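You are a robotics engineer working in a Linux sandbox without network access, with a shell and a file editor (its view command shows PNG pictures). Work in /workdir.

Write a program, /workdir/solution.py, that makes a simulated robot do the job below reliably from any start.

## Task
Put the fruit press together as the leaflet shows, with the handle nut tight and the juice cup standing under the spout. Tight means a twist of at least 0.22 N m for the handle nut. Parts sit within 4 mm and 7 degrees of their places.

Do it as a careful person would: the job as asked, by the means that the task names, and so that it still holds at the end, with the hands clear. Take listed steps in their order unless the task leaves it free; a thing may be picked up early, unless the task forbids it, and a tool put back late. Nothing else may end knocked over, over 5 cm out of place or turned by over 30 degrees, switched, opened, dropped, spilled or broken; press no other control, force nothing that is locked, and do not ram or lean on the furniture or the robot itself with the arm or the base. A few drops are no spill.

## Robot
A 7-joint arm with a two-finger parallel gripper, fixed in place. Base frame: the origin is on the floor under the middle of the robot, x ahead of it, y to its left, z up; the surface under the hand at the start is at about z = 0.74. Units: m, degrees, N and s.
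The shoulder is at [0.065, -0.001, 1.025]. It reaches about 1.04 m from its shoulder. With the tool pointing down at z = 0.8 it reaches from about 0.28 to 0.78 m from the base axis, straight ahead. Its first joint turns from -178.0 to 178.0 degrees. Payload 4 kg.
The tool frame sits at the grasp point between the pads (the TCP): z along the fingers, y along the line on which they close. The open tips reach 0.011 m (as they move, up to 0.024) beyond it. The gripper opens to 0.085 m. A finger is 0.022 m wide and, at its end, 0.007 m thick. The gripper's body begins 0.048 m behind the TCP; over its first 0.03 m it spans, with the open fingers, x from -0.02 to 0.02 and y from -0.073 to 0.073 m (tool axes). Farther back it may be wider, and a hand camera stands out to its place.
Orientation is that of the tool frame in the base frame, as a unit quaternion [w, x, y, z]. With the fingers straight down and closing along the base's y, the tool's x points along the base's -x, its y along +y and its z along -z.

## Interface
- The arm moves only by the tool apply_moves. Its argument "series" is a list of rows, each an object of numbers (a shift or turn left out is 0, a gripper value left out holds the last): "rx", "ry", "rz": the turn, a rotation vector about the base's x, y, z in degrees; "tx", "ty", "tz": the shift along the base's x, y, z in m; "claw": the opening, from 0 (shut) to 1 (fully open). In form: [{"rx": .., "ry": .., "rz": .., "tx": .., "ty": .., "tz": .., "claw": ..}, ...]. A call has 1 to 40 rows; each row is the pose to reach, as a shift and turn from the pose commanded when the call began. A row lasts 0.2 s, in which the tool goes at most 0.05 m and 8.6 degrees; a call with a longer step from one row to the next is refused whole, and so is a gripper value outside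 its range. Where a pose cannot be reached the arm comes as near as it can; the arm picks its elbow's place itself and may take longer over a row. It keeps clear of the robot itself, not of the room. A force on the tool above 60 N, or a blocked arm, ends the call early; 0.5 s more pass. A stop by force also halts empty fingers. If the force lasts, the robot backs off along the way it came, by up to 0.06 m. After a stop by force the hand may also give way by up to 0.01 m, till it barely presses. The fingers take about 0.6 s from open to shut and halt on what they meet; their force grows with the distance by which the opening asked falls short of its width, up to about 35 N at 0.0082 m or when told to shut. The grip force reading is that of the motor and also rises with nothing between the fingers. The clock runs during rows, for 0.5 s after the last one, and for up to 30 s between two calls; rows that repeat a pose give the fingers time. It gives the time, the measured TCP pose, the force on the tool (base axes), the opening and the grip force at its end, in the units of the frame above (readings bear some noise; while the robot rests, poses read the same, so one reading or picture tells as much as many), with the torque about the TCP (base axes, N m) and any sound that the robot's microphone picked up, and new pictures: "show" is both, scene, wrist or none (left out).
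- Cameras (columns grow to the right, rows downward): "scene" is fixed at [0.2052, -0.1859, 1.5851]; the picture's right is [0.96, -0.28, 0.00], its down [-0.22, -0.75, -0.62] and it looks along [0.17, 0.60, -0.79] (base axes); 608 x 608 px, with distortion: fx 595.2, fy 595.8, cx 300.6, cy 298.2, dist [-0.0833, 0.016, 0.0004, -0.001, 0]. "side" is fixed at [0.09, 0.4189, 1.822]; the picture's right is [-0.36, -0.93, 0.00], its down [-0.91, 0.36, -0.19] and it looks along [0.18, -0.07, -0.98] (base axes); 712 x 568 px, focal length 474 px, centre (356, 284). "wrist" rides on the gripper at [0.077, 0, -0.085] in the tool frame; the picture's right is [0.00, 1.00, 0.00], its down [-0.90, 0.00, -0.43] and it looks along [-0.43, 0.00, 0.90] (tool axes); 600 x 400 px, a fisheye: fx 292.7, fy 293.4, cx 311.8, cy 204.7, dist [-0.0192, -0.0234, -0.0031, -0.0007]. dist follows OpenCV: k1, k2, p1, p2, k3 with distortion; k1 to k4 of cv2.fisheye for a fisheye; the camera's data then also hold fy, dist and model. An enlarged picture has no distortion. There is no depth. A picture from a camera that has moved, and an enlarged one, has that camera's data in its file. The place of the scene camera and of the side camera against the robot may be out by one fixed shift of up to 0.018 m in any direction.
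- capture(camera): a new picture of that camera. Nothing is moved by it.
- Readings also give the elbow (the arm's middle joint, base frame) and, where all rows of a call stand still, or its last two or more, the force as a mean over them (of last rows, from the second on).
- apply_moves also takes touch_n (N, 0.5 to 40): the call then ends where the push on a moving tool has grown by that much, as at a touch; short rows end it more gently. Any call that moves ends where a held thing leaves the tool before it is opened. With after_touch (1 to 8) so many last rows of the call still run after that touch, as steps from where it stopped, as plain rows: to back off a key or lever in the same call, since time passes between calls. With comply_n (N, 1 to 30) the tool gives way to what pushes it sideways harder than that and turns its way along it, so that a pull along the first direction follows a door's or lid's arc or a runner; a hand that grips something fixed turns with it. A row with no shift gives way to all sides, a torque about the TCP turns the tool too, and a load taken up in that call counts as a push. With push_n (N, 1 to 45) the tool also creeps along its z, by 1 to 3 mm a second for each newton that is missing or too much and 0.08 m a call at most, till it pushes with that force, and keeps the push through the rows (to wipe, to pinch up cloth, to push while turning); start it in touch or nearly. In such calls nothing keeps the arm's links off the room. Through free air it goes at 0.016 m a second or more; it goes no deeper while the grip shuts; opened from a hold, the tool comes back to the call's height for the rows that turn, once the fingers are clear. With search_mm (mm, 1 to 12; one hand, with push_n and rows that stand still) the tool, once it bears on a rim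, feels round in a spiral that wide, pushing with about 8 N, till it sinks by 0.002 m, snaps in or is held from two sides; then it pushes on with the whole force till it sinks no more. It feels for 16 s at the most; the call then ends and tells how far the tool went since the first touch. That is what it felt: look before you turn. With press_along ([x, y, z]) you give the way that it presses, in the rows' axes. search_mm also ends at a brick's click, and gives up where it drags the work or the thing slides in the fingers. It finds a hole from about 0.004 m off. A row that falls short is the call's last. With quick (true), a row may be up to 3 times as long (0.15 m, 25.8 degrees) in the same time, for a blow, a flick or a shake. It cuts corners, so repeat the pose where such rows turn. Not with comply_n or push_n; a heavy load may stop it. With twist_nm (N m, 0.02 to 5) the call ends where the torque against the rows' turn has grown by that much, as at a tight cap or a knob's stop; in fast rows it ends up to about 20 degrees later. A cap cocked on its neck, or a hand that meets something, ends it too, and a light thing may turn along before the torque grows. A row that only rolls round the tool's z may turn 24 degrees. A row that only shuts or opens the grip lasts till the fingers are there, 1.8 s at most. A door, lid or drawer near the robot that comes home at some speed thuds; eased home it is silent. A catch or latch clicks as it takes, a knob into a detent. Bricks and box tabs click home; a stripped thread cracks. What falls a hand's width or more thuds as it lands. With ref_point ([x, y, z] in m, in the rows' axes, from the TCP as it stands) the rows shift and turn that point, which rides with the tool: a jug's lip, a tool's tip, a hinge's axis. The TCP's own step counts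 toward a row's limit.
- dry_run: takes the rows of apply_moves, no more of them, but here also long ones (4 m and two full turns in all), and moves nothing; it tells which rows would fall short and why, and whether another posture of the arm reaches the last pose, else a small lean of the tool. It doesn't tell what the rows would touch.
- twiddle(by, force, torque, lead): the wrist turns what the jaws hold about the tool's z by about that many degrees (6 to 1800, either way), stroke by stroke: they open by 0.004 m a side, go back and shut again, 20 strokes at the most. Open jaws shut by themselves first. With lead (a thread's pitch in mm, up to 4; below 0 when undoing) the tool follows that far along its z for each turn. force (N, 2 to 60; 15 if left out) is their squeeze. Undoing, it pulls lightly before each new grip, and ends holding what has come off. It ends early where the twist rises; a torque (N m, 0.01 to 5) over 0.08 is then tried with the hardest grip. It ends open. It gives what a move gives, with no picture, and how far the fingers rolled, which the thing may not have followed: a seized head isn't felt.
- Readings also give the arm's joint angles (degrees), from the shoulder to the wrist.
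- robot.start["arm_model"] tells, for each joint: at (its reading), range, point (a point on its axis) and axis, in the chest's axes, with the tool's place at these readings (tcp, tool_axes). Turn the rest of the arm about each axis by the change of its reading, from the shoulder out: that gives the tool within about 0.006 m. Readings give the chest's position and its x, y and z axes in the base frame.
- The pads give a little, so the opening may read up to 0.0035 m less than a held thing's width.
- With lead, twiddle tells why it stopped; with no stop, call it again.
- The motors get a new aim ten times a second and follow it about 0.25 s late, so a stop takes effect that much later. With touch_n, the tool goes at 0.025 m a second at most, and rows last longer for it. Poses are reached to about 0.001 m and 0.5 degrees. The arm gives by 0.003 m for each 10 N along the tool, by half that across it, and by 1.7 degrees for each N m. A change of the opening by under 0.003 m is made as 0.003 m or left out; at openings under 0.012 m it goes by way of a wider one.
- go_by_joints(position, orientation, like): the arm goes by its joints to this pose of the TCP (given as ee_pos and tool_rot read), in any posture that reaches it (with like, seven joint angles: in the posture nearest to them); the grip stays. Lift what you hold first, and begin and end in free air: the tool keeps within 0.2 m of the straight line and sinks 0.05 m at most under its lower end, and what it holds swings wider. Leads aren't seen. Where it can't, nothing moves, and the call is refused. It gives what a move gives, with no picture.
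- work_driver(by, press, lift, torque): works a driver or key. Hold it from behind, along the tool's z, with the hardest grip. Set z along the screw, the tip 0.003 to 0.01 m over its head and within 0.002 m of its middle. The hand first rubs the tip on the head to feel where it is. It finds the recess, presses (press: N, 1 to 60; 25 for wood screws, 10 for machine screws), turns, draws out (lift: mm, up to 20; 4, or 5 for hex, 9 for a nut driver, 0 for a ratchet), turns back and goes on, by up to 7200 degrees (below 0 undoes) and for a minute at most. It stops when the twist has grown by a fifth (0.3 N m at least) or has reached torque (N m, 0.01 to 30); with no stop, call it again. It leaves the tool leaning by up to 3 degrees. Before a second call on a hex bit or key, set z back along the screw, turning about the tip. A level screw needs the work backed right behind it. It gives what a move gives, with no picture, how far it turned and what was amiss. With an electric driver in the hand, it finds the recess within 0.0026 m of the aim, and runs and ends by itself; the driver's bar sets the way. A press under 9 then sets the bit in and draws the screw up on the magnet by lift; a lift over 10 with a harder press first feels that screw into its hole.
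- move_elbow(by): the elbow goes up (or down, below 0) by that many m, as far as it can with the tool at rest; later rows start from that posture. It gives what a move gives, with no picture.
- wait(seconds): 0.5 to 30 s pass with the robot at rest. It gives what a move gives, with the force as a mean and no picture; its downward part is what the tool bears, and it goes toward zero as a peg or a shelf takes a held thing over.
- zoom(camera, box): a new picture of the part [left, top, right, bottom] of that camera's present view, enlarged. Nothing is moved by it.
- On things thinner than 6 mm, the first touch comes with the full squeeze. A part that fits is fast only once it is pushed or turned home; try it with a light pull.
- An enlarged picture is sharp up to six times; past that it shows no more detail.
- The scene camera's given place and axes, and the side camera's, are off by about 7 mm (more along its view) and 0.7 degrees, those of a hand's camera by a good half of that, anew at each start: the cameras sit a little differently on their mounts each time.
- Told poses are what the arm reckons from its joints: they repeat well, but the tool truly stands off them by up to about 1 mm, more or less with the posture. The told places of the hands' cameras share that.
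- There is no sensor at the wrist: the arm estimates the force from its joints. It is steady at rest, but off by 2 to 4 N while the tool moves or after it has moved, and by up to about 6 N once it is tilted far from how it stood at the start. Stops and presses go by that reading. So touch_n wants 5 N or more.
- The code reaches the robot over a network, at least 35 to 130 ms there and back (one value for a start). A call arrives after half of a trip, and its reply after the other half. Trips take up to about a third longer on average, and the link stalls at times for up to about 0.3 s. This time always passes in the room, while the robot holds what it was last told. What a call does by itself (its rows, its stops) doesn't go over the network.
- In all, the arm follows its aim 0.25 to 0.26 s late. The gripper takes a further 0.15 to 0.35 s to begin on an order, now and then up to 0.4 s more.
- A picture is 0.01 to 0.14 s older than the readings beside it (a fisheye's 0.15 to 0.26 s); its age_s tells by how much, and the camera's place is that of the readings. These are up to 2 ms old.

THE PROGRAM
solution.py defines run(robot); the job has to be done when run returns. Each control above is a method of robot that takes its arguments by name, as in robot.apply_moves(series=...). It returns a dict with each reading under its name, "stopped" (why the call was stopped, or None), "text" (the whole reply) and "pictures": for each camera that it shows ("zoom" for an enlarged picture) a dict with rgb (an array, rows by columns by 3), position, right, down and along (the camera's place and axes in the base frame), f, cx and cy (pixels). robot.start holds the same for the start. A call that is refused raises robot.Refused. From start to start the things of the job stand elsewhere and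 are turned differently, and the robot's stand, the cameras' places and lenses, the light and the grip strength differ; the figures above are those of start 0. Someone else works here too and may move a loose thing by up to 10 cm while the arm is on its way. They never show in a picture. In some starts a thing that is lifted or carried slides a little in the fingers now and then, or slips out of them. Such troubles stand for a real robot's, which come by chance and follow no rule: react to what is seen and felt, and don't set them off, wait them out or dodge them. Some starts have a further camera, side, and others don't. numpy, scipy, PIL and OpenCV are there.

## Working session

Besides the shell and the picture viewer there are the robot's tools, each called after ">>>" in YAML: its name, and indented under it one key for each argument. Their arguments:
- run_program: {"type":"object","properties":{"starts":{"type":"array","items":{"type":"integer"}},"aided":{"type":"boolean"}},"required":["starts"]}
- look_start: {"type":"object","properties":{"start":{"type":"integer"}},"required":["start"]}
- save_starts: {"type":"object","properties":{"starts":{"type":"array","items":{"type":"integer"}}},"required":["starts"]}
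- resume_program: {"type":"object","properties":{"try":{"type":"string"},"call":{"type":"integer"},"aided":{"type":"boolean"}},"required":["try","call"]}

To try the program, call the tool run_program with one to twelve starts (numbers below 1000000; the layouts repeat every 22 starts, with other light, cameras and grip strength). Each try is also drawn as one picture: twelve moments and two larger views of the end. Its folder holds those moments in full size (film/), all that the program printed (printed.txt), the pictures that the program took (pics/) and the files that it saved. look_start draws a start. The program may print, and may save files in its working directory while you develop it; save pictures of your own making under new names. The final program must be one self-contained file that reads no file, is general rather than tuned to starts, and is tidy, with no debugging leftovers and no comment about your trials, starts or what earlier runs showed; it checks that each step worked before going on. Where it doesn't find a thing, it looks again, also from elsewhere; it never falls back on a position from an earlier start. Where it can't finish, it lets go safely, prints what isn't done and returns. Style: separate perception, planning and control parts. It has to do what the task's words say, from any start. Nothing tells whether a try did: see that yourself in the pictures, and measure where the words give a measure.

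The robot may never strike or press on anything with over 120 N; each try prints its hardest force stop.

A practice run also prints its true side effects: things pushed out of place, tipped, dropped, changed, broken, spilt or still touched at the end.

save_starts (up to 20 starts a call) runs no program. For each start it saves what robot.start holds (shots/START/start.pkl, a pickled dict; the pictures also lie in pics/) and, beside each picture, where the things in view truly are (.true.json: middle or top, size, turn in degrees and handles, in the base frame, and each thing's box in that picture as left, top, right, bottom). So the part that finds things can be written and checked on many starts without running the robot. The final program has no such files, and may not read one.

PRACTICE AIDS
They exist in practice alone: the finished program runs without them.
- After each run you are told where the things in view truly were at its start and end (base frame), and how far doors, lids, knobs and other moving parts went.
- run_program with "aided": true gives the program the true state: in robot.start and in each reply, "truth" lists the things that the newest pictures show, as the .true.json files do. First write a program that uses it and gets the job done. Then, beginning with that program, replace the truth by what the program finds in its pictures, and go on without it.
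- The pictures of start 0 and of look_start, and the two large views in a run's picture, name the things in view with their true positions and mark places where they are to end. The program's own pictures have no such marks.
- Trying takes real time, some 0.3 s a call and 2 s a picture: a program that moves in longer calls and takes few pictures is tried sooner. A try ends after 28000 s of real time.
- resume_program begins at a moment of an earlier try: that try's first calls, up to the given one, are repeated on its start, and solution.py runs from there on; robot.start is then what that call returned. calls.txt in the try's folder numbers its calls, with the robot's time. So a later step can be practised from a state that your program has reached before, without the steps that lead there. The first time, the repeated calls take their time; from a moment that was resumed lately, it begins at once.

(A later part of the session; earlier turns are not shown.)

```bash
cd /workdir; cat src/d_find.py src/d_g_fallen.py
```

```text
# ======================================================================================
# Perception: finding things, and keeping track of them
# ======================================================================================

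TABLE_GUESS = 0.74
CONVINCING = 0.45       # support above which a fit near an expected pose is believed

TINTS = {
    "": lambda light, a, b: True,
    "red": lambda light, a, b: (a > 16) & (a > 0.9 * b) & (b > 0),
    "warm": lambda light, a, b: (a > -0.08 * light) & (a < 0.8 * b) & (b > 4),
    "grey": lambda light, a, b: (np.abs(a) < 7) & (b < 11),
    "teal": lambda light, a, b: (a < -0.12 * light) & (b < -0.3 * a),
    "pale": lambda light, a, b: (light > 35) & (a > -0.09 * light) & (b < 0.12 * light),
}


def tinted(tint, lab):
    return TINTS[tint](*np.moveaxis(lab, -1, 0))


@dataclass(eq=False)
class Item:
    shape: Shape
    pose: np.ndarray
    quality: float = 1.0

    @property
    def centre(self):
        return moved(self.pose, self.shape.middle)

    @property
    def hull(self):
        return moved(self.pose, self.shape.hull)

    @property
    def solids(self):
        return [solid.at(self.pose) for solid in self.shape.solids]

    def descriptions(self):
        """Its pose and, for a stave that lies, the same with the other end as the top."""
        end_for_end = self.pose @ shift(z=self.shape.height) @ turn("y", 180.0)
        return [self.pose, end_for_end] if self.shape is STAVE and tilt(self.pose) > 30.0 else [self.pose]

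    def overlaps(self, other):
        return np.linalg.norm(self.centre - other.centre) < 0.8 * (self.shape.radius + other.shape.radius)


def red_pan(view, table):
    """Roughly where the press's red pan stands, or None if the view shows no such patch."""
    count, _, stats, middles = cv2.connectedComponentsWithStats(tinted("red", view.lab).astype(np.uint8))
    if count < 2:
        return None
    largest = stats[1:, cv2.CC_STAT_AREA].argmax() + 1
    point = view.on_level(middles[largest], table + PAN_FLOOR)
    return point if stats[largest, cv2.CC_STAT_AREA] * view.pixel_size(point) ** 2 > (60 * MM) ** 2 else None


def spot_base(view, table, mounted=()):
    """The best fit of the press base anywhere in the view; mounted are the solids on it, in its frame."""
    rims = np.vstack(BASE.edges[:2])[::2]
    guesses = [guess for _, pose in TopView.whole(view, table + PAN_FLOOR).spot(rims, [shift(z=table)], 1)
               for guess in best_yaw(BASE, pose, view, 4)]
    fits = [locate(BASE, guess, [view], spread(3, 6, 0.3, 2), [solid.at(guess) for solid in mounted], tries=1)
            for guess in guesses]
    return max(fits, key=lambda fit: fit.support, default=Fit(np.eye(4), 0.0))


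def top_outline(shape, pose):
    """Some of the edges that show from straight above. The ring's slots are left out, so any turn of it will do."""
    if shape is RING:
        return np.vstack(shape.edges[:2])[::2]
    eye = moved(inverse(pose), pose[:3, 3] + UP)
    edges = shape.outline(eye)
    shown = ~np.any([solid.cuts(edges[:, :3], eye, -0.4 * MM) for solid in shape.solids], axis=0)
    edges = edges[shown & (moved(pose, edges[:, :3])[:, 2] > moved(pose, shape.hull)[:, 2].min() + 3 * MM)]
    return edges[::len(edges) // 80 + 1]


def standing(shape):
    """The turns in which a part is looked for when it stands upright."""
    return [turn("z", yaw) for yaw in np.arange(0.0, 1.0 if shape is RING else shape.period or 1.0, 9.0)]


def sightings(top, shape, turns, level, count):
    """Where the top view suggests the part, resting at the level in one of the turns: (score, item) pairs."""
    poses = [shape.resting(rotation, level) for rotation in turns]
    return [(score, Item(shape, pose)) for score, pose in top.spot(top_outline(shape, poses[0]), poses, count)]


def judge(shape, fit, view):
    """How credible a fit is: by its edges, by how much of it shows and by its colour."""
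    pixels = view.project(moved(fit.pose, shape.pivot + 0.85 * (shape.edges[0][::3, :3] - shape.pivot)))
    colour = np.median(view.sample(view.lab, pixels[None])[0], axis=0)
    shown = min(fit.seen / (0.4 * len(shape.outline(moved(inverse(fit.pose), view.eye)))), 1.0)
    return (fit.support + fit.weakest) / 2 * shown * (1.0 if tinted(shape.tint, colour) else 0.6)


def examine(item, view, scatter, blockers):
    """The sighting fitted to the view, with its quality."""
    shape = item.shape
    guess = best_yaw(shape, item.pose, view)[0] if shape is RING else item.pose
    fit = locate(shape, guess, [view], scatter, blockers, tries=1)
    return Item(shape, fit.pose, judge(shape, fit, view))


def detect(view, shapes, level, blockers=()):
    """The parts of the given shapes that the view shows standing at about that level."""
    top, found = TopView.whole(view, level + 0.02), []
    candidates = [pair for shape in shapes for pair in sightings(top, shape, standing(shape), level, 2 * KIT[shape] + 1)]
    for score, item in sorted(candidates, key=lambda pair: -pair[0]):
        if score > 0.3 and not any(item.overlaps(other) and other.quality > 0.75 for other in found):
            found.append(examine(item, view, spread(2, 2, 0.5, 5) if item.shape is STAVE else spread(2, 4, 5, 5), blockers))
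    return [item for item in found if item.quality > 0.5 and abs(item.hull[:, 2].min() - level) < 14 * MM]


def relocate(item, views, blockers, slack):
    """A known part's fit, within some mm of slack: it rests flat unless a tilted pose fits clearly better."""
    shape, side = item.shape, nearest_axis(item.pose[2, :3])
    flat = swung(item.pose, item.pose[:3, :3] @ side, UP, item.centre)
    scatter = np.r_[np.full(3, slack * MM), np.radians(1.4 * slack * np.abs(side) + 0.05)]
    fit = locate(shape, flat, views, scatter, blockers)
    if fit.support < 0.78:
        tilted = locate(shape, item.pose, views, spread(slack, slack, 1.7 * slack, 1.4 * slack), blockers)
        return tilted if tilted.support > fit.support + 0.06 else fit
    return fit


def locate_held(shape, grip, view, blockers):
    """The fit of a part that the tool was last known to hold at the grip pose, in the part's frame."""
    near, far = spread(1.2, 1.2, 2.5, 2), spread(4, 5, 9, 5)
    if shape is STAVE:      # with its faces flat on the pads it can do little but slide and swivel between them
        across = nearest_axis(grip[:3, 1])
        grip = shift(*across * (across @ (shape.middle - grip[:3, 3]))) @ swung(grip, grip[:3, 1], across, grip[:3, 3])
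        fixed = np.r_[across != 0, across == 0]
        near, far = (np.where(fixed, spread(0.8, 0.8, 0.8, 0.8), scatter) for scatter in (near, far))
    guess = view.tool @ inverse(grip)
    fit = locate(shape, guess, [view], near, blockers)
    if fit.support < 0.7:
        slid = locate(shape, guess, [view], far, blockers)
        return slid if slid.support > fit.support + 0.05 else fit
    return fit


def sits_as(item, fit):
    """Whether the fit shows the part upright in the place where it belongs."""
    offset = (moved(fit.pose, item.shape.middle) - item.centre) * [1.0, 1.0, 0.7]     # height is the least certain
    return fit.support > 0.5 and np.linalg.norm(offset) < 3.5 * MM and tilt(fit.pose) < 6.5


def find_leaflet(views, guess):
    """The leaflet's solid, placed where it covers the most pale pixels; None if it isn't in the views."""
    across, along = np.meshgrid(np.linspace(-1.15, 1.15, 16), np.linspace(-1.2, 1.0, 14))
    points = moved(LEAFLET.pose, np.c_[0 * across.ravel(), across.ravel(), along.ravel()] * LEAFLET.half)
    signs = np.where(np.maximum(np.abs(across), np.abs(along)).ravel() <= 1.0, 1.0, -1.0)
    masks = [cv2.blur(np.where(tinted("pale", view.lab), 1.0, -1.0).astype(np.float32), (15, 15)) for view in views]
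    random, best, score = np.random.default_rng(0), guess, 0.0
    for scale in (1.0, 0.4, 0.15, 0.05):
        trials = [nudged(best, change) for change in random.normal(size=(400, 6)) * spread(100, 0, 0, 15) * scale]
        placed = np.array([moved(pose, points) for pose in trials])
        scores = sum(view.sample(mask, view.project(placed).clip(-9, 9999)) @ signs for view, mask in zip(views, masks))
        if scores.max() > score:
            best, score = trials[scores.argmax()], scores.max()
    return LEAFLET.at(best) if score > 0.2 * len(points) else None


def find_mats(views, world):
    """The tops of the mats that the parts are laid out on, taken a little low."""
    cell, middle, level = 2 * MM, world.base.centre, world.table + MAT_THICKNESS
    x, y = np.meshgrid(*[np.arange(value - 0.6, value + 0.6, cell) for value in middle[:2]])
    points = np.dstack([x, y, np.full(x.shape, level)])
    votes = sum(view.sample(np.where(tinted("teal", view.lab), 1.0, -1.0).astype(np.float32),
                            view.project(points).clip(-9, 9999)) for view in views)
    count, patches = cv2.connectedComponents(cv2.morphologyEx(np.uint8(votes > 0), cv2.MORPH_OPEN, np.ones((5, 5))))
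    for item in world.loose_parts(RING) + world.loose_parts(HOOP):      # their green is too like the mats'
        patches[np.linalg.norm(points - item.centre, axis=2) < 1.5 * item.shape.radius] = 0
    patches = [np.float32(points[patches == label, :2]) for label in range(1, count)]
    outlines = [cv2.minAreaRect(patch) for patch in patches if len(patch) * cell ** 2 > 0.1 ** 2]
    return [Box(shift(*centre, level - 2 * MM) @ turn("z", yaw), np.r_[size, 0.0] / 2) for centre, size, yaw in outlines]


class World:
    """What the robot believes about the table."""

    def __init__(self, base_pose):
        self.table = base_pose[2, 3]
        self.base = Item(BASE, levelled(base_pose, self.table))
        self.mounted, self.loose = [], []
        self.rack, self.mats, self.leaflet = [], [], []     # solids
        self.misses = []        # tool poses from which gripping has failed

    @property
    def items(self):
        return [self.base] + self.mounted + self.loose

    def anchor(self, shape):
        return next(item for item in [self.base] + self.mounted if item.shape is shape)

    def move_press(self, anchor, pose):
        """One part of the press has been seen at this pose; the rest goes with it."""
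        change = pose @ inverse(anchor.pose)
        for item in [self.base] + self.mounted:
            item.pose = rigid(change @ item.pose)

    def level_press(self):
        self.move_press(self.base, levelled(self.base.pose, self.table))

    def loose_parts(self, shape):
        return [item for item in self.loose if item.shape is shape]

    def merge(self, found):
        """Take in sightings. Where they clash, or there are too many of a kind, the more credible stay."""
        candidates, self.loose = self.loose + found, []
        for item in sorted(candidates, key=lambda item: -item.quality):
            taken = any(item.overlaps(other) for other in self.loose)
            if not taken and len(self.loose_parts(item.shape)) < KIT[item.shape]:
                self.loose.append(item)

    def has_room_for(self, item, slack):
        """Whether a part can be where it seems to be: above the table, and not inside anything known."""
        points = moved(item.pose, item.shape.cloud[::5])
        inside = np.any([points[:, 2] < self.table - slack]
                        + [solid.cuts(points, points, -slack / 2) for solid in self.blockers(item.centre)], axis=0)
        twin = any(other.shape is item.shape and np.linalg.norm(other.centre - item.centre) < 14 * MM
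                   for other in self.mounted + self.loose)
        return inside.mean() < 0.12 and not twin

    def others(self, point, radius, without):
        items = [item for item in self.items if np.linalg.norm((item.centre - point)[:2]) < radius + 2 * item.shape.radius]
        return [item for item in items if without is None or not np.allclose(item.centre, without.centre)]

    def blockers(self, point, without=None):
        """The solids that may hide something at the point from a camera above."""
        return [solid for item in self.others(point, 0.1, without) for solid in item.solids]

    def cloud(self, point, without=None):
        """Points on everything that a hand working at the point might hit."""
        points = [moved(item.pose, item.shape.cloud) for item in self.others(point, 0.3, without)]
        points += [solid.surface(6 * MM) for solid in self.rack + self.mats + self.leaflet]
        points = np.vstack(points + [np.zeros((0, 3))])
        return points[np.linalg.norm(points - point, axis=1) < 0.38]

    def neighbours(self, item):
        """The loose parts that leave no room for a finger beside this one."""
        near = [other for other in self.others(item.centre, 0.08, item) if other in self.loose]
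        return [other for other in near if cdist(other.hull, moved(item.pose, item.shape.cloud)).min() < 25 * MM]

    def free_spots(self):
        """Places on the mats, each with the room that there is round it."""
        for mat in self.mats:
            points = self.cloud(mat.pose[:3, 3])
            points = points[points[:, 2] > self.table + MAT_THICKNESS + MM, :2]
            for spot in Box(np.eye(4), (mat.half - 50 * MM).clip(min=0.0)).surface(25 * MM):
                spot = np.r_[moved(mat.pose, spot)[:2], self.table + MAT_THICKNESS]
                yield spot, np.linalg.norm(points - spot[:2], axis=1).min(initial=0.1)


# ======================================================================================
# Perception: parts that have fallen, in whatever pose
# ======================================================================================

def spaced(rows, count):
    return rows[np.linspace(0, len(rows) - 1, count).astype(int)]


class Aspects:
    """What shows of a part from each of many directions: points on its edges and on its faces."""

    def __init__(self, shape, count=300):
        heights, angles = np.linspace(-0.997, 0.997, count), 137.508 * np.arange(count)
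        self.ways = np.array([np.sqrt(1 - z * z) * compass(angle) + z * UP for z, angle in zip(heights, angles)])
        edges, faces = [], []
        for way in self.ways:
            eye = shape.middle + 0.4 * way
            outline = shape.outline(eye)
            hidden = np.any([solid.cuts(outline[:, :3], eye, -0.4 * MM) for solid in shape.solids], axis=0)
            edges.append(spaced(outline[~hidden], 56))
            near_first = shape.cloud[np.argsort(-shape.cloud @ way)]
            cells = np.round(moved(inverse(tilt_to(-way)), near_first)[:, :2] / (4.5 * MM))
            faces.append(spaced(near_first[np.unique(cells, axis=0, return_index=True)[1]], 40))
        self.edges, self.faces = np.array(edges), shape.middle + 0.92 * (np.array(faces) - shape.middle)
        corners = shape.hull[ConvexHull(shape.hull).simplices]
        self.facets = np.cross(corners[:, 1] - corners[:, 0], corners[:, 2] - corners[:, 0]) / 2


aspects_of = lru_cache(maxsize=None)(Aspects)


class Backdrop:
    """A view together with what is known to be in it, so that anything else stands out."""

    def __init__(self, view, world):
        self.view = view
        self.depth, plain = np.full(view.lab.shape[:2], 9.0, np.float32), np.zeros(view.lab.shape[:2], np.uint8)
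        for mat in world.mats:
            cv2.fillConvexPoly(plain, cv2.convexHull(view.project(mat.corners).astype(np.int32)), 1)
        clouds = [(moved(item.pose, item.shape.cloud), item.shape.tint != "warm") for item in world.items]
        clouds += [(solid.surface(4 * MM), True) for solid in world.rack]
        points = np.vstack([np.c_[cloud, np.full(len(cloud), not_wood)] for cloud, not_wood in clouds])
        points = points[(points[:, 2] > world.table + BOARD_TOP + MM) & view.contains(view.project(points[:, :3]), -9)]
        dots = np.c_[view.project(points[:, :3]), np.linalg.norm(points[:, :3] - view.eye, axis=1), points[:, 3]]
        for x, y, depth, not_wood in dots[np.argsort(-dots[:, 2])].tolist():
            for image, value in ((self.depth, depth), (plain, not_wood)):
                cv2.circle(image, (round(x), round(y)), round(2.9 * MM * view.focal / depth), value, -1)
        for part in view.hand:
            cv2.fillConvexPoly(self.depth, cv2.convexHull(view.project(part.corners).astype(np.int32)), 0.0)
        self.pixel = view.pixel_size(view.on_level(view.size / 2, world.table))
        plain = cv2.erode(plain, np.ones((2 * round(3.5 * MM / self.pixel) + 1,) * 2, np.uint8))
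        light, a, b = cv2.split(view.lab)
        self.wood = (np.min([b - 1, 0.8 * b + 4 - a, a + 0.2 * light + 2], axis=0) / 4).clip(-1, 1)
        self.stray_wood = np.minimum(self.wood, plain)
        self.blurred = lru_cache(maxsize=None)(lambda blur: cv2.GaussianBlur(self.stray_wood, (0, 0), blur / 2))

    def in_sight(self, points):
        """The points' pixels, and which of them nothing known hides."""
        pixels = self.view.project(points).clip(-9, 9999)
        known = self.view.sample(self.depth, pixels, cv2.INTER_NEAREST)
        return pixels, np.linalg.norm(points - self.view.eye, axis=-1) < known + 4 * MM

    def evidence(self, shape, poses, blur):
        """For each pose, about how many square mm speak for it: wood where none is known, and edges."""
        aspects, turns, origins = aspects_of(shape), poses[:, :3, :3].transpose(0, 2, 1), poses[:, None, :3, 3]
        ways = unit(((self.view.eye - origins) @ poses[:, :3, :3])[:, 0] - shape.middle)
        index, area = (ways @ aspects.ways.T).argmax(1), np.abs(ways @ aspects.facets.T).sum(1) / 2 / MM ** 2
        blur = 1.5 * 2 ** int(np.clip(round(np.log2(blur / self.pixel / 1.5)), 0, 3))
        edges = np.concatenate([aspects.edges[index, :, :3] @ turns + origins, aspects.edges[index, :, 3:] @ turns], 2)
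        pixels, shown = self.in_sight(edges[..., :3])
        x, y = np.moveaxis(self.view.edge_normals(edges)[1], -1, 0)
        cos, sin = np.moveaxis(self.view.sample(self.view.edge_field(blur), pixels), -1, 0)
        score = 25 * np.sqrt(area) * (shown * ((cos * (x * x - y * y) + sin * 2 * x * y).clip(max=1.0) - 0.3)).mean(1)
        if shape.tint == "warm":
            pixels, shown = self.in_sight(aspects.faces[index] @ turns + origins)
            score += area * (shown * self.view.sample(self.blurred(blur), pixels)).mean(1)
        return score

    def guesses(self, shape, table, random, count=5000):
        """Random poses that lie across stray wood; half of them stand upright."""
        rows, columns = np.nonzero(self.blurred(6.0) > 0.5)
        if shape.tint != "warm" or not len(rows):
            return np.zeros((0, 4, 4))
        picks, heights = random.integers(len(rows), size=count), table + 0.008 + 0.15 * random.random(count) ** 2
        quaternions = random.normal(size=(count, 4))
        quaternions[::2, :2] = 0.0
        middles = [self.view.on_level(np.r_[columns[k], rows[k]], z) for k, z in zip(picks, heights)]
        return many_poses(Rotation.from_quat(quaternions).as_matrix(), np.array(middles), shape.middle)


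def many_poses(rotations, places, point):
    """The poses with these rotations that bring the point to these places."""
    poses = np.tile(np.eye(4), (len(rotations), 1, 1))
    poses[:, :3, :3], poses[:, :3, 3] = rotations, places - rotations @ point
    return poses


def outline_guesses(view, shape, world):
    """Poses in which the part's outline fits the view, when it stands, lies or leans on the table or the press."""
    if shape is STAVE:
        slopes = [(turn("y", 90.0) @ turn("z", roll), np.arange(0.0, 180.0, 7.5)) for roll in (0.0, 90.0)]
    else:
        slopes = [(turn("y", slope), np.arange(0.0, 360.0, 30.0)) for slope in (20.0, 45.0, 90.0)]
    turns = [standing(shape)] + [[turn("z", yaw) @ slope for yaw in yaws] for slope, yaws in slopes]
    table, press = TopView.whole(view, world.table + 0.02), TopView(view, world.base.centre, BASE.radius)
    floors = [(table, 4 * MM), (table, 20 * MM)]
    if view.contains(view.project(world.base.centre), -100):
        floors += [(press, level) for level in (76 * MM, 92 * MM, 120 * MM, 150 * MM)]
    return np.array([item.pose for (top, level), alike in product(floors, turns)
                     for _, item in sightings(top, shape, alike, world.table + level, 5 + KIT[shape])]).reshape(-1, 4, 4)


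def evolve(shape, poses, backdrops, world, random):
    """Improve the poses by ever smaller random changes. Returns the best distinct ones, the very best first."""
    def judged(trials, blur):
        depth = world.table - (trials[:, 2, :3] @ spaced(shape.hull, 40).T).min(1) - trials[:, 2, 3]
        scores = np.mean([backdrop.evidence(shape, trials, blur) for backdrop in backdrops], axis=0)
        return scores - 1e5 * depth.clip(min=0.0)

    def distinct(trials, scores, count):
        marks = (trials[:, :3, :3] @ np.array([shape.middle, UP * 0.02]).T).transpose(0, 2, 1)
        marks = np.c_[marks[:, 0] + trials[:, :3, 3], (marks[:, 1, :, None] * marks[:, 1, None]).reshape(-1, 9) / 0.02]
        spots = backdrops[-1].view.project(marks[:, :3]) * backdrops[-1].pixel
        order, chosen, crowd = np.argsort(-scores), [], np.zeros(len(trials))
        while len(order) and len(chosen) < count:
            chosen.append(order[0])
            crowd += np.linalg.norm(spots - spots[order[0]], axis=1) < 30 * MM
            order = order[(np.linalg.norm(marks[order] - marks[order[0]], axis=1) > 9 * MM) & (crowd[order] < count / 3)]
        return trials[chosen], scores[chosen]

    scores = judged(poses, 3 * MM)
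    for count, stride in ((90, 5.0), (70, 4.0), (50, 3.0), (36, 2.0), (24, 1.4), (16, 1.0), (12, 0.7), (10, 0.5)):
        poses, scores = distinct(poses, scores, count)
        for _ in range(3):
            trials = np.repeat(poses, 2400 // len(poses), axis=0)
            changes = random.normal(size=(len(trials), 6)) * spread(1, 1, 3, 3) * stride * random.random((len(trials), 1))
            changes[::2400 // len(poses)] = 0.0
            turns = Rotation.from_rotvec(changes[:, 3:]).as_matrix() @ trials[:, :3, :3]
            trials = many_poses(turns, trials[:, :3, :3] @ shape.middle + trials[:, :3, 3] + changes[:, :3], shape.middle)
            table = judged(trials, 0.7 * stride * MM).reshape(len(poses), -1)
            poses, scores = trials.reshape(len(poses), -1, 4, 4)[np.arange(len(poses)), table.argmax(1)], table.max(1)
    return distinct(poses, scores, 10)


def detect_fallen(views, shape, world):
    """Where the views may show a part that has fallen, in any pose and also on the press; the likeliest first."""
    random, backdrops = np.random.default_rng(len(world.misses)), [Backdrop(view, world) for view in views]
    poses = [pose for pose in outline_guesses(views[-1], shape, world) if world.has_room_for(Item(shape, pose), 5 * MM)]
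    poses = np.concatenate([np.reshape(poses, (-1, 4, 4)), backdrops[-1].guesses(shape, world.table, random)])
    found = []
    for pose, score in zip(*evolve(shape, poses, backdrops, world, random)) if len(poses) else ():
        item = Item(shape, best_yaw(shape, pose, views[-1])[0] if shape is RING else pose)
        if world.has_room_for(item, 5 * MM) and not any(item.overlaps(other) for other in found):
            fit = locate(shape, item.pose, views, spread(1.5, 1.5, 3, 3), world.blockers(item.centre), tries=2)
            item = Item(shape, fit.pose, judge(shape, fit, views[-1]))
            item.score = score
            found += [item] * bool(item.quality > 0.3 and world.has_room_for(item, 4 * MM))
    return found
```

```bash
cd /workdir; cat src/e_reach.py src/f_plan.py
```

```text
# ======================================================================================
# Planning: where the arm can go
# ======================================================================================

SIGHT_LEAN = 13.0       # lean at which the middle of the field above the fingers lies straight below


class Reach:
    """The arm with its elbow straight up, the posture in which all the work is done."""

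    def __init__(self, start):
        model = start["arm_model"]
        chest = frame(np.array(start["chest axes"]).T, start["chest position"])
        joints, tcp = moved(chest, np.array(model["point"])), moved(chest, np.array(model["tcp"]))
        self.shoulder = np.r_[joints[0, :2], joints[1, 2]]
        self.upper, self.fore, self.hand = np.linalg.norm(np.diff([*joints[1::2], tcp], axis=0), axis=1)
        self.limits = np.array(model["range"])
        self.longest = self.upper + self.fore - 14 * MM      # from shoulder to wrist, with a slight bend left

    def azimuth(self, point):
        return bearing(point - self.shoulder)

    def radius(self, point):
        return np.linalg.norm((point - self.shoulder)[:2])

    def point(self, azimuth, radius, z):
        return np.r_[(self.shoulder + radius * compass(azimuth))[:2], z]

    def wrist(self, tool):
        return tool[:3, 3] - self.hand * tool[:3, 2]

    def posture(self, tool):
        """The seven joint angles, with the elbow stretched out if the pose is too far."""
        arm = self.wrist(tool) - self.shoulder
        bend = np.arccos(np.clip((arm @ arm - self.upper ** 2 - self.fore ** 2) / (2 * self.upper * self.fore), -1, 1))
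        slack = np.arctan2(self.fore * np.sin(bend), self.upper + self.fore * np.cos(bend))
        lift, bend = angle_between(arm, UP) - np.degrees(slack), np.degrees(bend)
        hand = inverse(turn("z", bearing(arm)) @ turn("y", lift + bend)) @ tool
        roll, pitch, spin = -bearing(hand[:2, 2]), tilt(hand), 180.0 - bearing([-hand[2, 0], hand[2, 1]])
        if abs(roll) > 90.0:
            roll, pitch, spin = roll + 180.0, -pitch, spin + 180.0
        return np.array([bearing(arm), lift, 0.0, bend, wrapped(roll), pitch, wrapped(spin)])

    def strain(self, tool):
        """About 0 for an easy pose, about 1 for one near the arm's limits, infinite beyond them."""
        angles = self.posture(tool)
        spare = self.longest - np.linalg.norm(self.wrist(tool) - self.shoulder)
        leeway = min((angles - self.limits[:, 0]).min(), (self.limits[:, 1] - angles).min())
        if spare < -10 * MM or leeway < 6.0 or abs(angles[6]) > 150.0:
            return np.inf
        stretch = max(1 - spare / (30 * MM), 0.0) ** 2 + max(-spare / (5 * MM), 0.0)
        return stretch + (angles[6] / 150.0) ** 4 + (angles[5] / 100.0) ** 8 + 2.0 * (angles[5] < 0.0)

    def within(self, tool):
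        """The pose drawn in toward the robot, at the same height, as far as the arm needs."""
        arm = self.wrist(tool) - self.shoulder
        excess = np.linalg.norm(arm[:2]) - np.sqrt(max(self.longest ** 2 - arm[2] ** 2, 0.01))
        return shift(*(-max(excess, 0.0) * compass(bearing(arm)))) @ tool

    def arc(self, start, goal):
        """Poses round the robot from start to goal; the camera side never turns to face the robot."""
        def polar(pose):
            azimuth = self.azimuth(pose[:3, 3])
            yaw = heading(pose)
            return np.r_[azimuth, self.radius(pose[:3, 3]), pose[2, 3], wrapped(yaw - azimuth),
                         (turn("z", -yaw) @ pose)[:3, 2]]

        def pose_at(values):
            rotation = turn("z", values[0] + values[3]) @ tilt_to(values[4:]) @ pointing_down(0.0, 0.0)
            return self.within(frame(rotation[:3, :3], self.point(*values[:3])))

        corners = [start, *map(pose_at, np.linspace(polar(start), polar(goal), 121)[1:-1]), goal]
        effort = np.cumsum([max(distance(a, b) / (35 * MM), turn_between(a, b) / 7.0)
                            for a, b in zip(corners, corners[1:])])
        marks = np.searchsorted(effort, steps(0.0, effort[-1], 0.8)[1:-1])
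        corners = [start, *(corners[mark + 1] for mark in marks), goal]
        return corners[1:]

    def viewpoint(self, eye, point, seat, yaw=0.0):
        """The tool pose that brings the wrist camera, which has that seat, to the eye to look at the point."""
        rotation = (tilt_to(point - eye) @ pointing_down(self.azimuth(eye) + yaw, SIGHT_LEAN))[:3, :3]
        return self.within(frame(rotation, eye - rotation @ seat[:3, 3]))


# ======================================================================================
# Planning: the leaflet's steps, and how to hold each part for them
# ======================================================================================

@dataclass(eq=False)
class Step:
    shape: Shape
    seats: list             # where the part may end, in the anchor's frame
    entry: float            # how far above its seat it meets what guides it
    anchor: Shape = BASE    # the part of the press that the seats belong to; None for the table
    spin: bool = True       # whether it may end turned any way
    drop: float = 0.0       # how far it may slide down by itself where the hand can't follow
    slide: float = 0.0      # from how far in front of its seat it comes in sideways
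    twist: float = 0.0      # how far it is turned clockwise into a thread before it is let go


def leaflet_steps():
    def on_spindle(shape, level, **options):
        return Step(shape, [shift(z=level)], SPINDLE_TOP - level, **options)

    first_slot = shift(x=SLOT_RADIUS, z=SLOT_FLOOR) @ turn("z", 90.0)
    slots = [turn("z", 360.0 / SLOT_COUNT * k) @ first_slot for k in range(SLOT_COUNT)]
    return [Step(RING, [shift(z=PAN_FLOOR)], PIN_TOP - PAN_FLOOR, spin=False),
            on_spindle(DISC, STACK[0], drop=45 * MM),
            *(Step(STAVE, [slot], RING.height - SLOT_FLOOR, RING, spin=False) for slot in slots),
            Step(HOOP, [shift(z=SLOT_FLOOR + STAVE.height - HOOP_SKIRT)], HOOP_SKIRT, RING),
            on_spindle(PLATE, STACK[1], drop=25 * MM),
            *(on_spindle(SPACER, level, drop=15 * MM) for level in STACK[2:5]),
            on_spindle(WASHER, STACK[5], drop=8 * MM),
            on_spindle(NUT, SPINDLE_TOP - THREAD_LEAD_IN, twist=80.0),
            Step(CUP, [shift(*CUP_MARK)], 0.0, slide=22 * MM)]


PICK_ROOM, RELEASE_ROOM = 14 * MM, 8 * MM       # by so much the jaws stand wider than the part
LOOK_BACK = 70 * MM                             # so far at least the hand stands back to look at a part
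LEANS = (0, 10, 20, 27, 35, 45, -15, -25, -33)  # of the tool, toward its camera side
GREATEST_LEAN = 57.0


@dataclass(eq=False)
class Hold:
    pose: np.ndarray        # the tool in the part's frame
    width: float
    depth: float            # how far the pads reach down over the part
    grounded: bool          # whether the tips go right down to what the part lies on
    cost: float
    kind: object            # the same for holds that are put down alike
    room: float = PICK_ROOM

    @property
    def opening(self):
        return min(self.width + self.room, OPEN_GAP)


def pinches(shape, width, lows, azimuths=range(0, 360, 15), offset=0.0, leans=LEANS, rest=np.eye(4), cost=0.0):
    """Holds on two upright faces of a part in its rest pose. The tips come down to the lows; measures in mm.

    The tool leans about the line on which the fingers close, so that the pads lie flat. Each hold
    has the middle of the pads' overlap with the part on the line that they squeeze.
    """
    height, holds = moved(rest, shape.hull)[:, 2].max(), []
    pad = np.stack(np.meshgrid(steps(-11, 11, 1), 0, steps(-37, 0, 1)), -1).reshape(-1, 3) * MM
    pad[:, 2] += tip_reach(width * MM)
    for slant, low, side in product(leans, lows, {offset, -offset}):
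        points = moved(pointing_down(0.0, slant), pad)
        lift = low * MM - points[:, 2].min()
        touching = points[points[:, 2] + lift <= height + MM]
        pose = shift(-touching[:, 0].mean(), side * MM, lift) @ pointing_down(0.0, slant)
        hold = Hold(pose, width * MM, height - low * MM, low < 1.5,
                    cost + (slant / 35) ** 2 + (slant < 0) + 135 / len(touching), object())
        for azimuth in azimuths:
            kind = object() if shape.period else hold.kind
            holds.append(replace(hold, pose=inverse(rest) @ turn("z", azimuth) @ pose, kind=kind))
    return holds + [replace(hold, room=PICK_ROOM / 2, cost=hold.cost + 2.0) for hold in holds]


def stave_holds():
    """Over the top by the faces or by the edges; for one that lies, from the side or by the ends."""
    holds = pinches(STAVE, 10, [48, 54, 60, 66], [0, 180]) + pinches(STAVE, 24, [54, 60, 66], [90, 270], cost=1.0)
    for roll, width, low in ((0, 10, 6), (90, 24, 1.3), (180, 10, 6), (270, 24, 1.3)):
        rest = STAVE.resting(turn("y", -90.0) @ turn("z", roll), 0.0)
        for along, cost in ((25, 2.0), (0, 3.0), (35, 4.0)):
            holds += pinches(STAVE, width, [low], [0, 180], leans=(0, 25, 38, 45, 52, -25, -35, -40),
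                             rest=shift(x=along * MM) @ rest, cost=cost)
        for aside, skew in ((0, 0), (0, 8), (0, -8), (width / 4, 0), (-width / 4, 0), (width / 2, 0), (-width / 2, 0)):
            holds += pinches(STAVE, 73, [low], [90 + skew, 270 + skew], leans=(0, 20, 35, 45, -25),
                             rest=shift(y=aside * MM) @ rest, cost=4.0 + abs(aside + skew) / 25)
    return holds


@lru_cache(maxsize=None)
def holds_for(shape):
    return stave_holds() if shape is STAVE else pinches(shape, **{
        RING: dict(width=21.6, lows=[2], offset=52.9),
        HOOP: dict(width=16.3, lows=[3, 6], offset=54.55),
        DISC: dict(width=28, lows=[7.5, 11]),
        PLATE: dict(width=34, lows=[14.5, 18, 21]),
        SPACER: dict(width=47, lows=[2.5, 6, 9]),
        WASHER: dict(width=42, lows=[1.3]),
        NUT: dict(width=30.4, lows=[6], azimuths=[-30, -15, 0, 15, 30, 150, 165, 180, 195, 210]),
        CUP: dict(width=51.5, lows=[20, 28]),
    }[shape])


@dataclass
class Plan:
    step: Step
    hold: Hold
    seat: np.ndarray        # in the anchor's frame, turned the way that the part will end
    drop: float
    cost: float


@lru_cache(maxsize=None)
def hand_arrays(gap_mm):
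    boxes = hand_boxes(gap_mm)
    return (np.array([inverse(b.pose) for b in boxes]), np.array([b.half for b in boxes]),
            np.array([b.corners for b in boxes]))


def crowding(tool, gap, cloud, table):
    """0 if every box of the hand has room, more as they come near something, infinite if one hits it."""
    inverses, halves, corners = hand_arrays(round(gap / MM))
    room = moved(tool, corners)[..., 2].min(1) - table + 2 * MM
    points = moved(inverse(tool), cloud)
    points = points[((points > corners.min((0, 1)) - 0.01) & (points < corners.max((0, 1)) + 0.01)).all(1)]
    if len(points):
        outside = np.abs(points @ inverses[:, :3, :3].transpose(0, 2, 1) + inverses[:, None, :3, 3]) - halves[:, None]
        room = np.minimum(room, np.sqrt((outside.clip(min=0.0) ** 2).sum(2).min(1)))
    wanted = np.where(np.arange(len(room)) < 2, 4 * MM, 8 * MM)
    return np.inf if room.min() <= 0.0 else float((np.maximum(1 - room / wanted, 0.0) ** 2).sum())


class Planner:
    def __init__(self, world, reach):
        self.world, self.reach = world, reach
        self.ceiling = world.table + SPINDLE_TOP + 30 * MM      # above this nothing stands near the press
        self.area = None

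    def mark_area(self):
        """Between the robot and the parts there is surely no wall."""
        points = [self.reach.shoulder, self.world.base.centre] + [item.centre for item in self.world.loose]
        self.area = cv2.convexHull(np.array(points)[:, :2].astype(np.float32))

    def at_hand(self, item):
        """Whether a part lies where one that belongs to the job can lie."""
        return self.reach.radius(item.centre) < 0.95 and np.linalg.norm(item.centre - self.world.base.centre) < 0.6

    def awkwardness(self, tool, retreat=0.16):
        """How hard the pose and the way back from it are for the arm, and how far the wrist strays."""
        if lean(tool) > GREATEST_LEAN:
            return np.inf
        outside = -cv2.pointPolygonTest(self.area, tuple(map(float, self.reach.wrist(tool)[:2])), True)
        drawn_back = self.reach.within(tool @ shift(z=-retreat))
        return (self.reach.strain(tool) + 0.3 * self.reach.strain(drawn_back)
                + max(outside / 0.06, 0.0) ** 2 + max(lean(tool) - 45.0, 0.0) / 6)

    def anchor_pose(self, step):
        return self.world.anchor(step.anchor).pose if step.anchor else np.eye(4)

    def next_step(self, to_do):
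        """The leaflet's next step. The staves go in from the far side, which needs the most room."""
        if to_do[0].shape is not STAVE:
            return to_do[0]
        return max((step for step in to_do if step.shape is STAVE),
                   key=lambda step: self.reach.radius((self.anchor_pose(step) @ step.seats[0])[:3, 3]))

    def lowest(self, tool, load):
        """The height of the lowest point of the hand and of its load, given as points in the tool frame."""
        return moved(tool, np.vstack([*hand_arrays(20)[2], *hand_arrays(85)[2], *load]))[:, 2].min()

    def aloft(self, tool, load=()):
        """The pose lifted to where it passes over everything."""
        return self.reach.within(raised(tool, max(self.ceiling - self.lowest(tool, load), 0.0)))

    def standoff(self, tool, load=()):
        """The pose drawn back along the fingers to that height, where the camera has the place in view."""
        back = max((self.ceiling - self.lowest(tool, load)) / -tool[2, 2], LOOK_BACK)
        back = min(back, 0.115 / (np.sin(np.radians(lean(tool))) + 0.01))
        return self.aloft(tool @ shift(x=-20 * MM if len(load) else 0.0, z=-back), load)

    def vantage(self, item, last_eye, seat):
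        """A tool pose for a near and open view of the part, from another side than the last."""
        points, blockers = item.hull[::len(item.hull) // 30 + 1], self.world.blockers(item.centre, without=item)

        def cost(tool):
            eye = moved(tool, seat[:3, 3])
            hidden = np.any([solid.cuts(points, eye, -MM) for solid in blockers] or [[False]], axis=0).mean()
            parallax = min(angle_between(eye - item.centre, last_eye - item.centre), 25.0)
            return self.awkwardness(tool, 0.0) + 4 * hidden - parallax / 12

        eyes = [np.r_[item.centre[:2], self.ceiling + 0.11] + 0.08 * compass(side) for side in range(0, 360, 30)]
        return min((self.aloft(self.reach.viewpoint(eye, item.centre, seat)) for eye in eyes), key=cost)

    def way_from_under_pan(self, item):
        """The sideways shift after which a part can be lifted past the pan."""
        centre = self.world.base.centre
        inset = BASE.radius + 6 * MM - np.linalg.norm((item.hull - centre)[:, :2], axis=1).min()
        below = item.hull[:, 2].min() < self.world.table + PAN_FLOOR / 2
        return 1.3 * max(inset, 0.0) * below * compass(bearing(item.centre - centre))

    def placing(self, step, hold, cloud=None, limit=np.inf):
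        """The best way to put down a part that is held so, or None if there is none under the cost limit."""
        anchor, best = self.anchor_pose(step), None
        yaws = np.arange(0.0, 360.0, 18.0) - heading(hold.pose) if step.spin else (0.0, 180.0)
        options = []
        for seat in (seat @ turn("z", yaw) for seat in step.seats for yaw in yaws):
            tool = anchor @ seat @ hold.pose
            cost = self.awkwardness(tool) + self.reach.strain(raised(tool, step.entry + 0.015))
            if step.twist:
                cost += sum(self.awkwardness(anchor @ seat @ turn("z", -share * step.twist) @ hold.pose, LOOK_BACK) / 2
                            for share in (0.5, 1.0))
            options.append((cost, seat))
        for base_cost, seat in sorted(options, key=lambda option: option[0]):
            tool = anchor @ seat @ hold.pose
            for drop in np.arange(0.0, step.drop + 1e-6, 4 * MM):
                cost = base_cost + drop / (8 * MM)
                if cost >= limit:
                    break
                points = self.world.cloud(tool[:3, 3]) if cloud is None else cloud
                for gap in (hold.width, hold.width + RELEASE_ROOM):
                    cost += crowding(raised(tool, drop), gap, points, self.world.table) / 2 if cost < limit else 0.0
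                if cost < limit:
                    best, limit = Plan(step, hold, seat, drop, cost), cost
        return best

    def transfer(self, item, step, present):
        """The best way to take the part from where it lies to the step's seat, or None."""
        world, options = self.world, []
        for hold in holds_for(item.shape):
            tool = item.pose @ hold.pose
            again = sum((tool[:3, 1] @ miss[:3, 1]) ** 8 / (1 + (distance(tool, miss) / (15 * MM)) ** 4)
                        for miss in world.misses)
            if lean(tool) < GREATEST_LEAN and again < 1.4:
                swing = turn_between(present, tool) / 360.0
                options.append((hold.cost + self.awkwardness(tool) + 3.0 * again + swing, hold))
        around, itself = world.cloud(item.centre, without=item), moved(item.pose, item.shape.cloud)
        at_seat = world.cloud((self.anchor_pose(step) @ step.seats[0])[:3, 3], without=item) if step.anchor else None
        best, limit, placings = None, np.inf, {}
        for cost, hold in sorted(options, key=lambda option: option[0]):
            if cost >= limit:
                break
            if hold.kind not in placings:
                placings[hold.kind] = self.placing(step, hold, at_seat, limit - cost)
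            placing = placings[hold.kind]
            if placing is None or cost + placing.cost >= limit:
                continue
            tool = item.pose @ hold.pose
            cost += placing.cost + crowding(tool, hold.opening, np.vstack([around, itself]), world.table)
            if cost < limit and np.isfinite(crowding(tool, hold.width, around, world.table)):
                seat = placing.seat @ turn("z", heading(placing.hold.pose) - heading(hold.pose))
                best, limit = Plan(step, hold, seat, placing.drop, cost), cost
        return best

    def fetching(self, item, step, present):
        """The plan that takes the part to the step's seat or, failing that, to where it can be taken anew."""
        for goal in chain([step] * (step.shape is item.shape), self.parkings(item.shape)):
            options = [(self.transfer(replace(item, pose=pose), goal, present), pose) for pose in item.descriptions()]
            if any(plan for plan, _ in options):
                plan, item.pose = min(options, key=lambda option: option[0].cost if option[0] else np.inf)
                return plan
        return None

    def stroke(self, nut):
        """The best way to turn the nut farther down the spindle in one go, or None."""
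        cloud, options = self.world.cloud(nut.centre), []
        for hold in holds_for(NUT):
            costs = []
            while len(costs) < 28 and sum(costs[-1:]) < np.inf:
                costs.append(self.awkwardness(nut.pose @ turn("z", -10.0 * len(costs)) @ hold.pose, LOOK_BACK))
            options += [(max(costs[:count + 1]) + lean(hold.pose) / 25 - count / 8, 10.0 * count, hold)
                        for count in range(1, len(costs))]
        for cost, twist, hold in sorted(options, key=lambda option: option[0]):
            if cost + crowding(nut.pose @ hold.pose, hold.opening, cloud, self.world.table) < np.inf:
                return Plan(Step(NUT, [], 0.0, twist=twist), hold, nut.pose, 0.0, cost)
        return None

    def parkings(self, shape):
        """Steps that set a part down on a free spot, to take it anew: upright, or else lying."""
        needed, spots = max(shape.radius, shape.height / 2) + 10 * MM, []
        for spot, room in sorted(self.world.free_spots(), key=lambda pair: -pair[1]):
            if room > needed and len(spots) < 4 and all(distance(shift(*spot), other) > 0.09 for other in spots):
                spots.append(shift(*spot))
        if spots:
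            yield Step(shape, spots, 10 * MM, anchor=None)
        if spots and shape is STAVE:
            yield Step(shape, [spot @ shape.resting(turn("z", yaw) @ turn("y", 90.0) @ turn("z", roll), 0.0)
                               for spot, yaw, roll in product(spots, range(0, 360, 20), (0, 90))],
                       10 * MM, anchor=None, spin=False)
```

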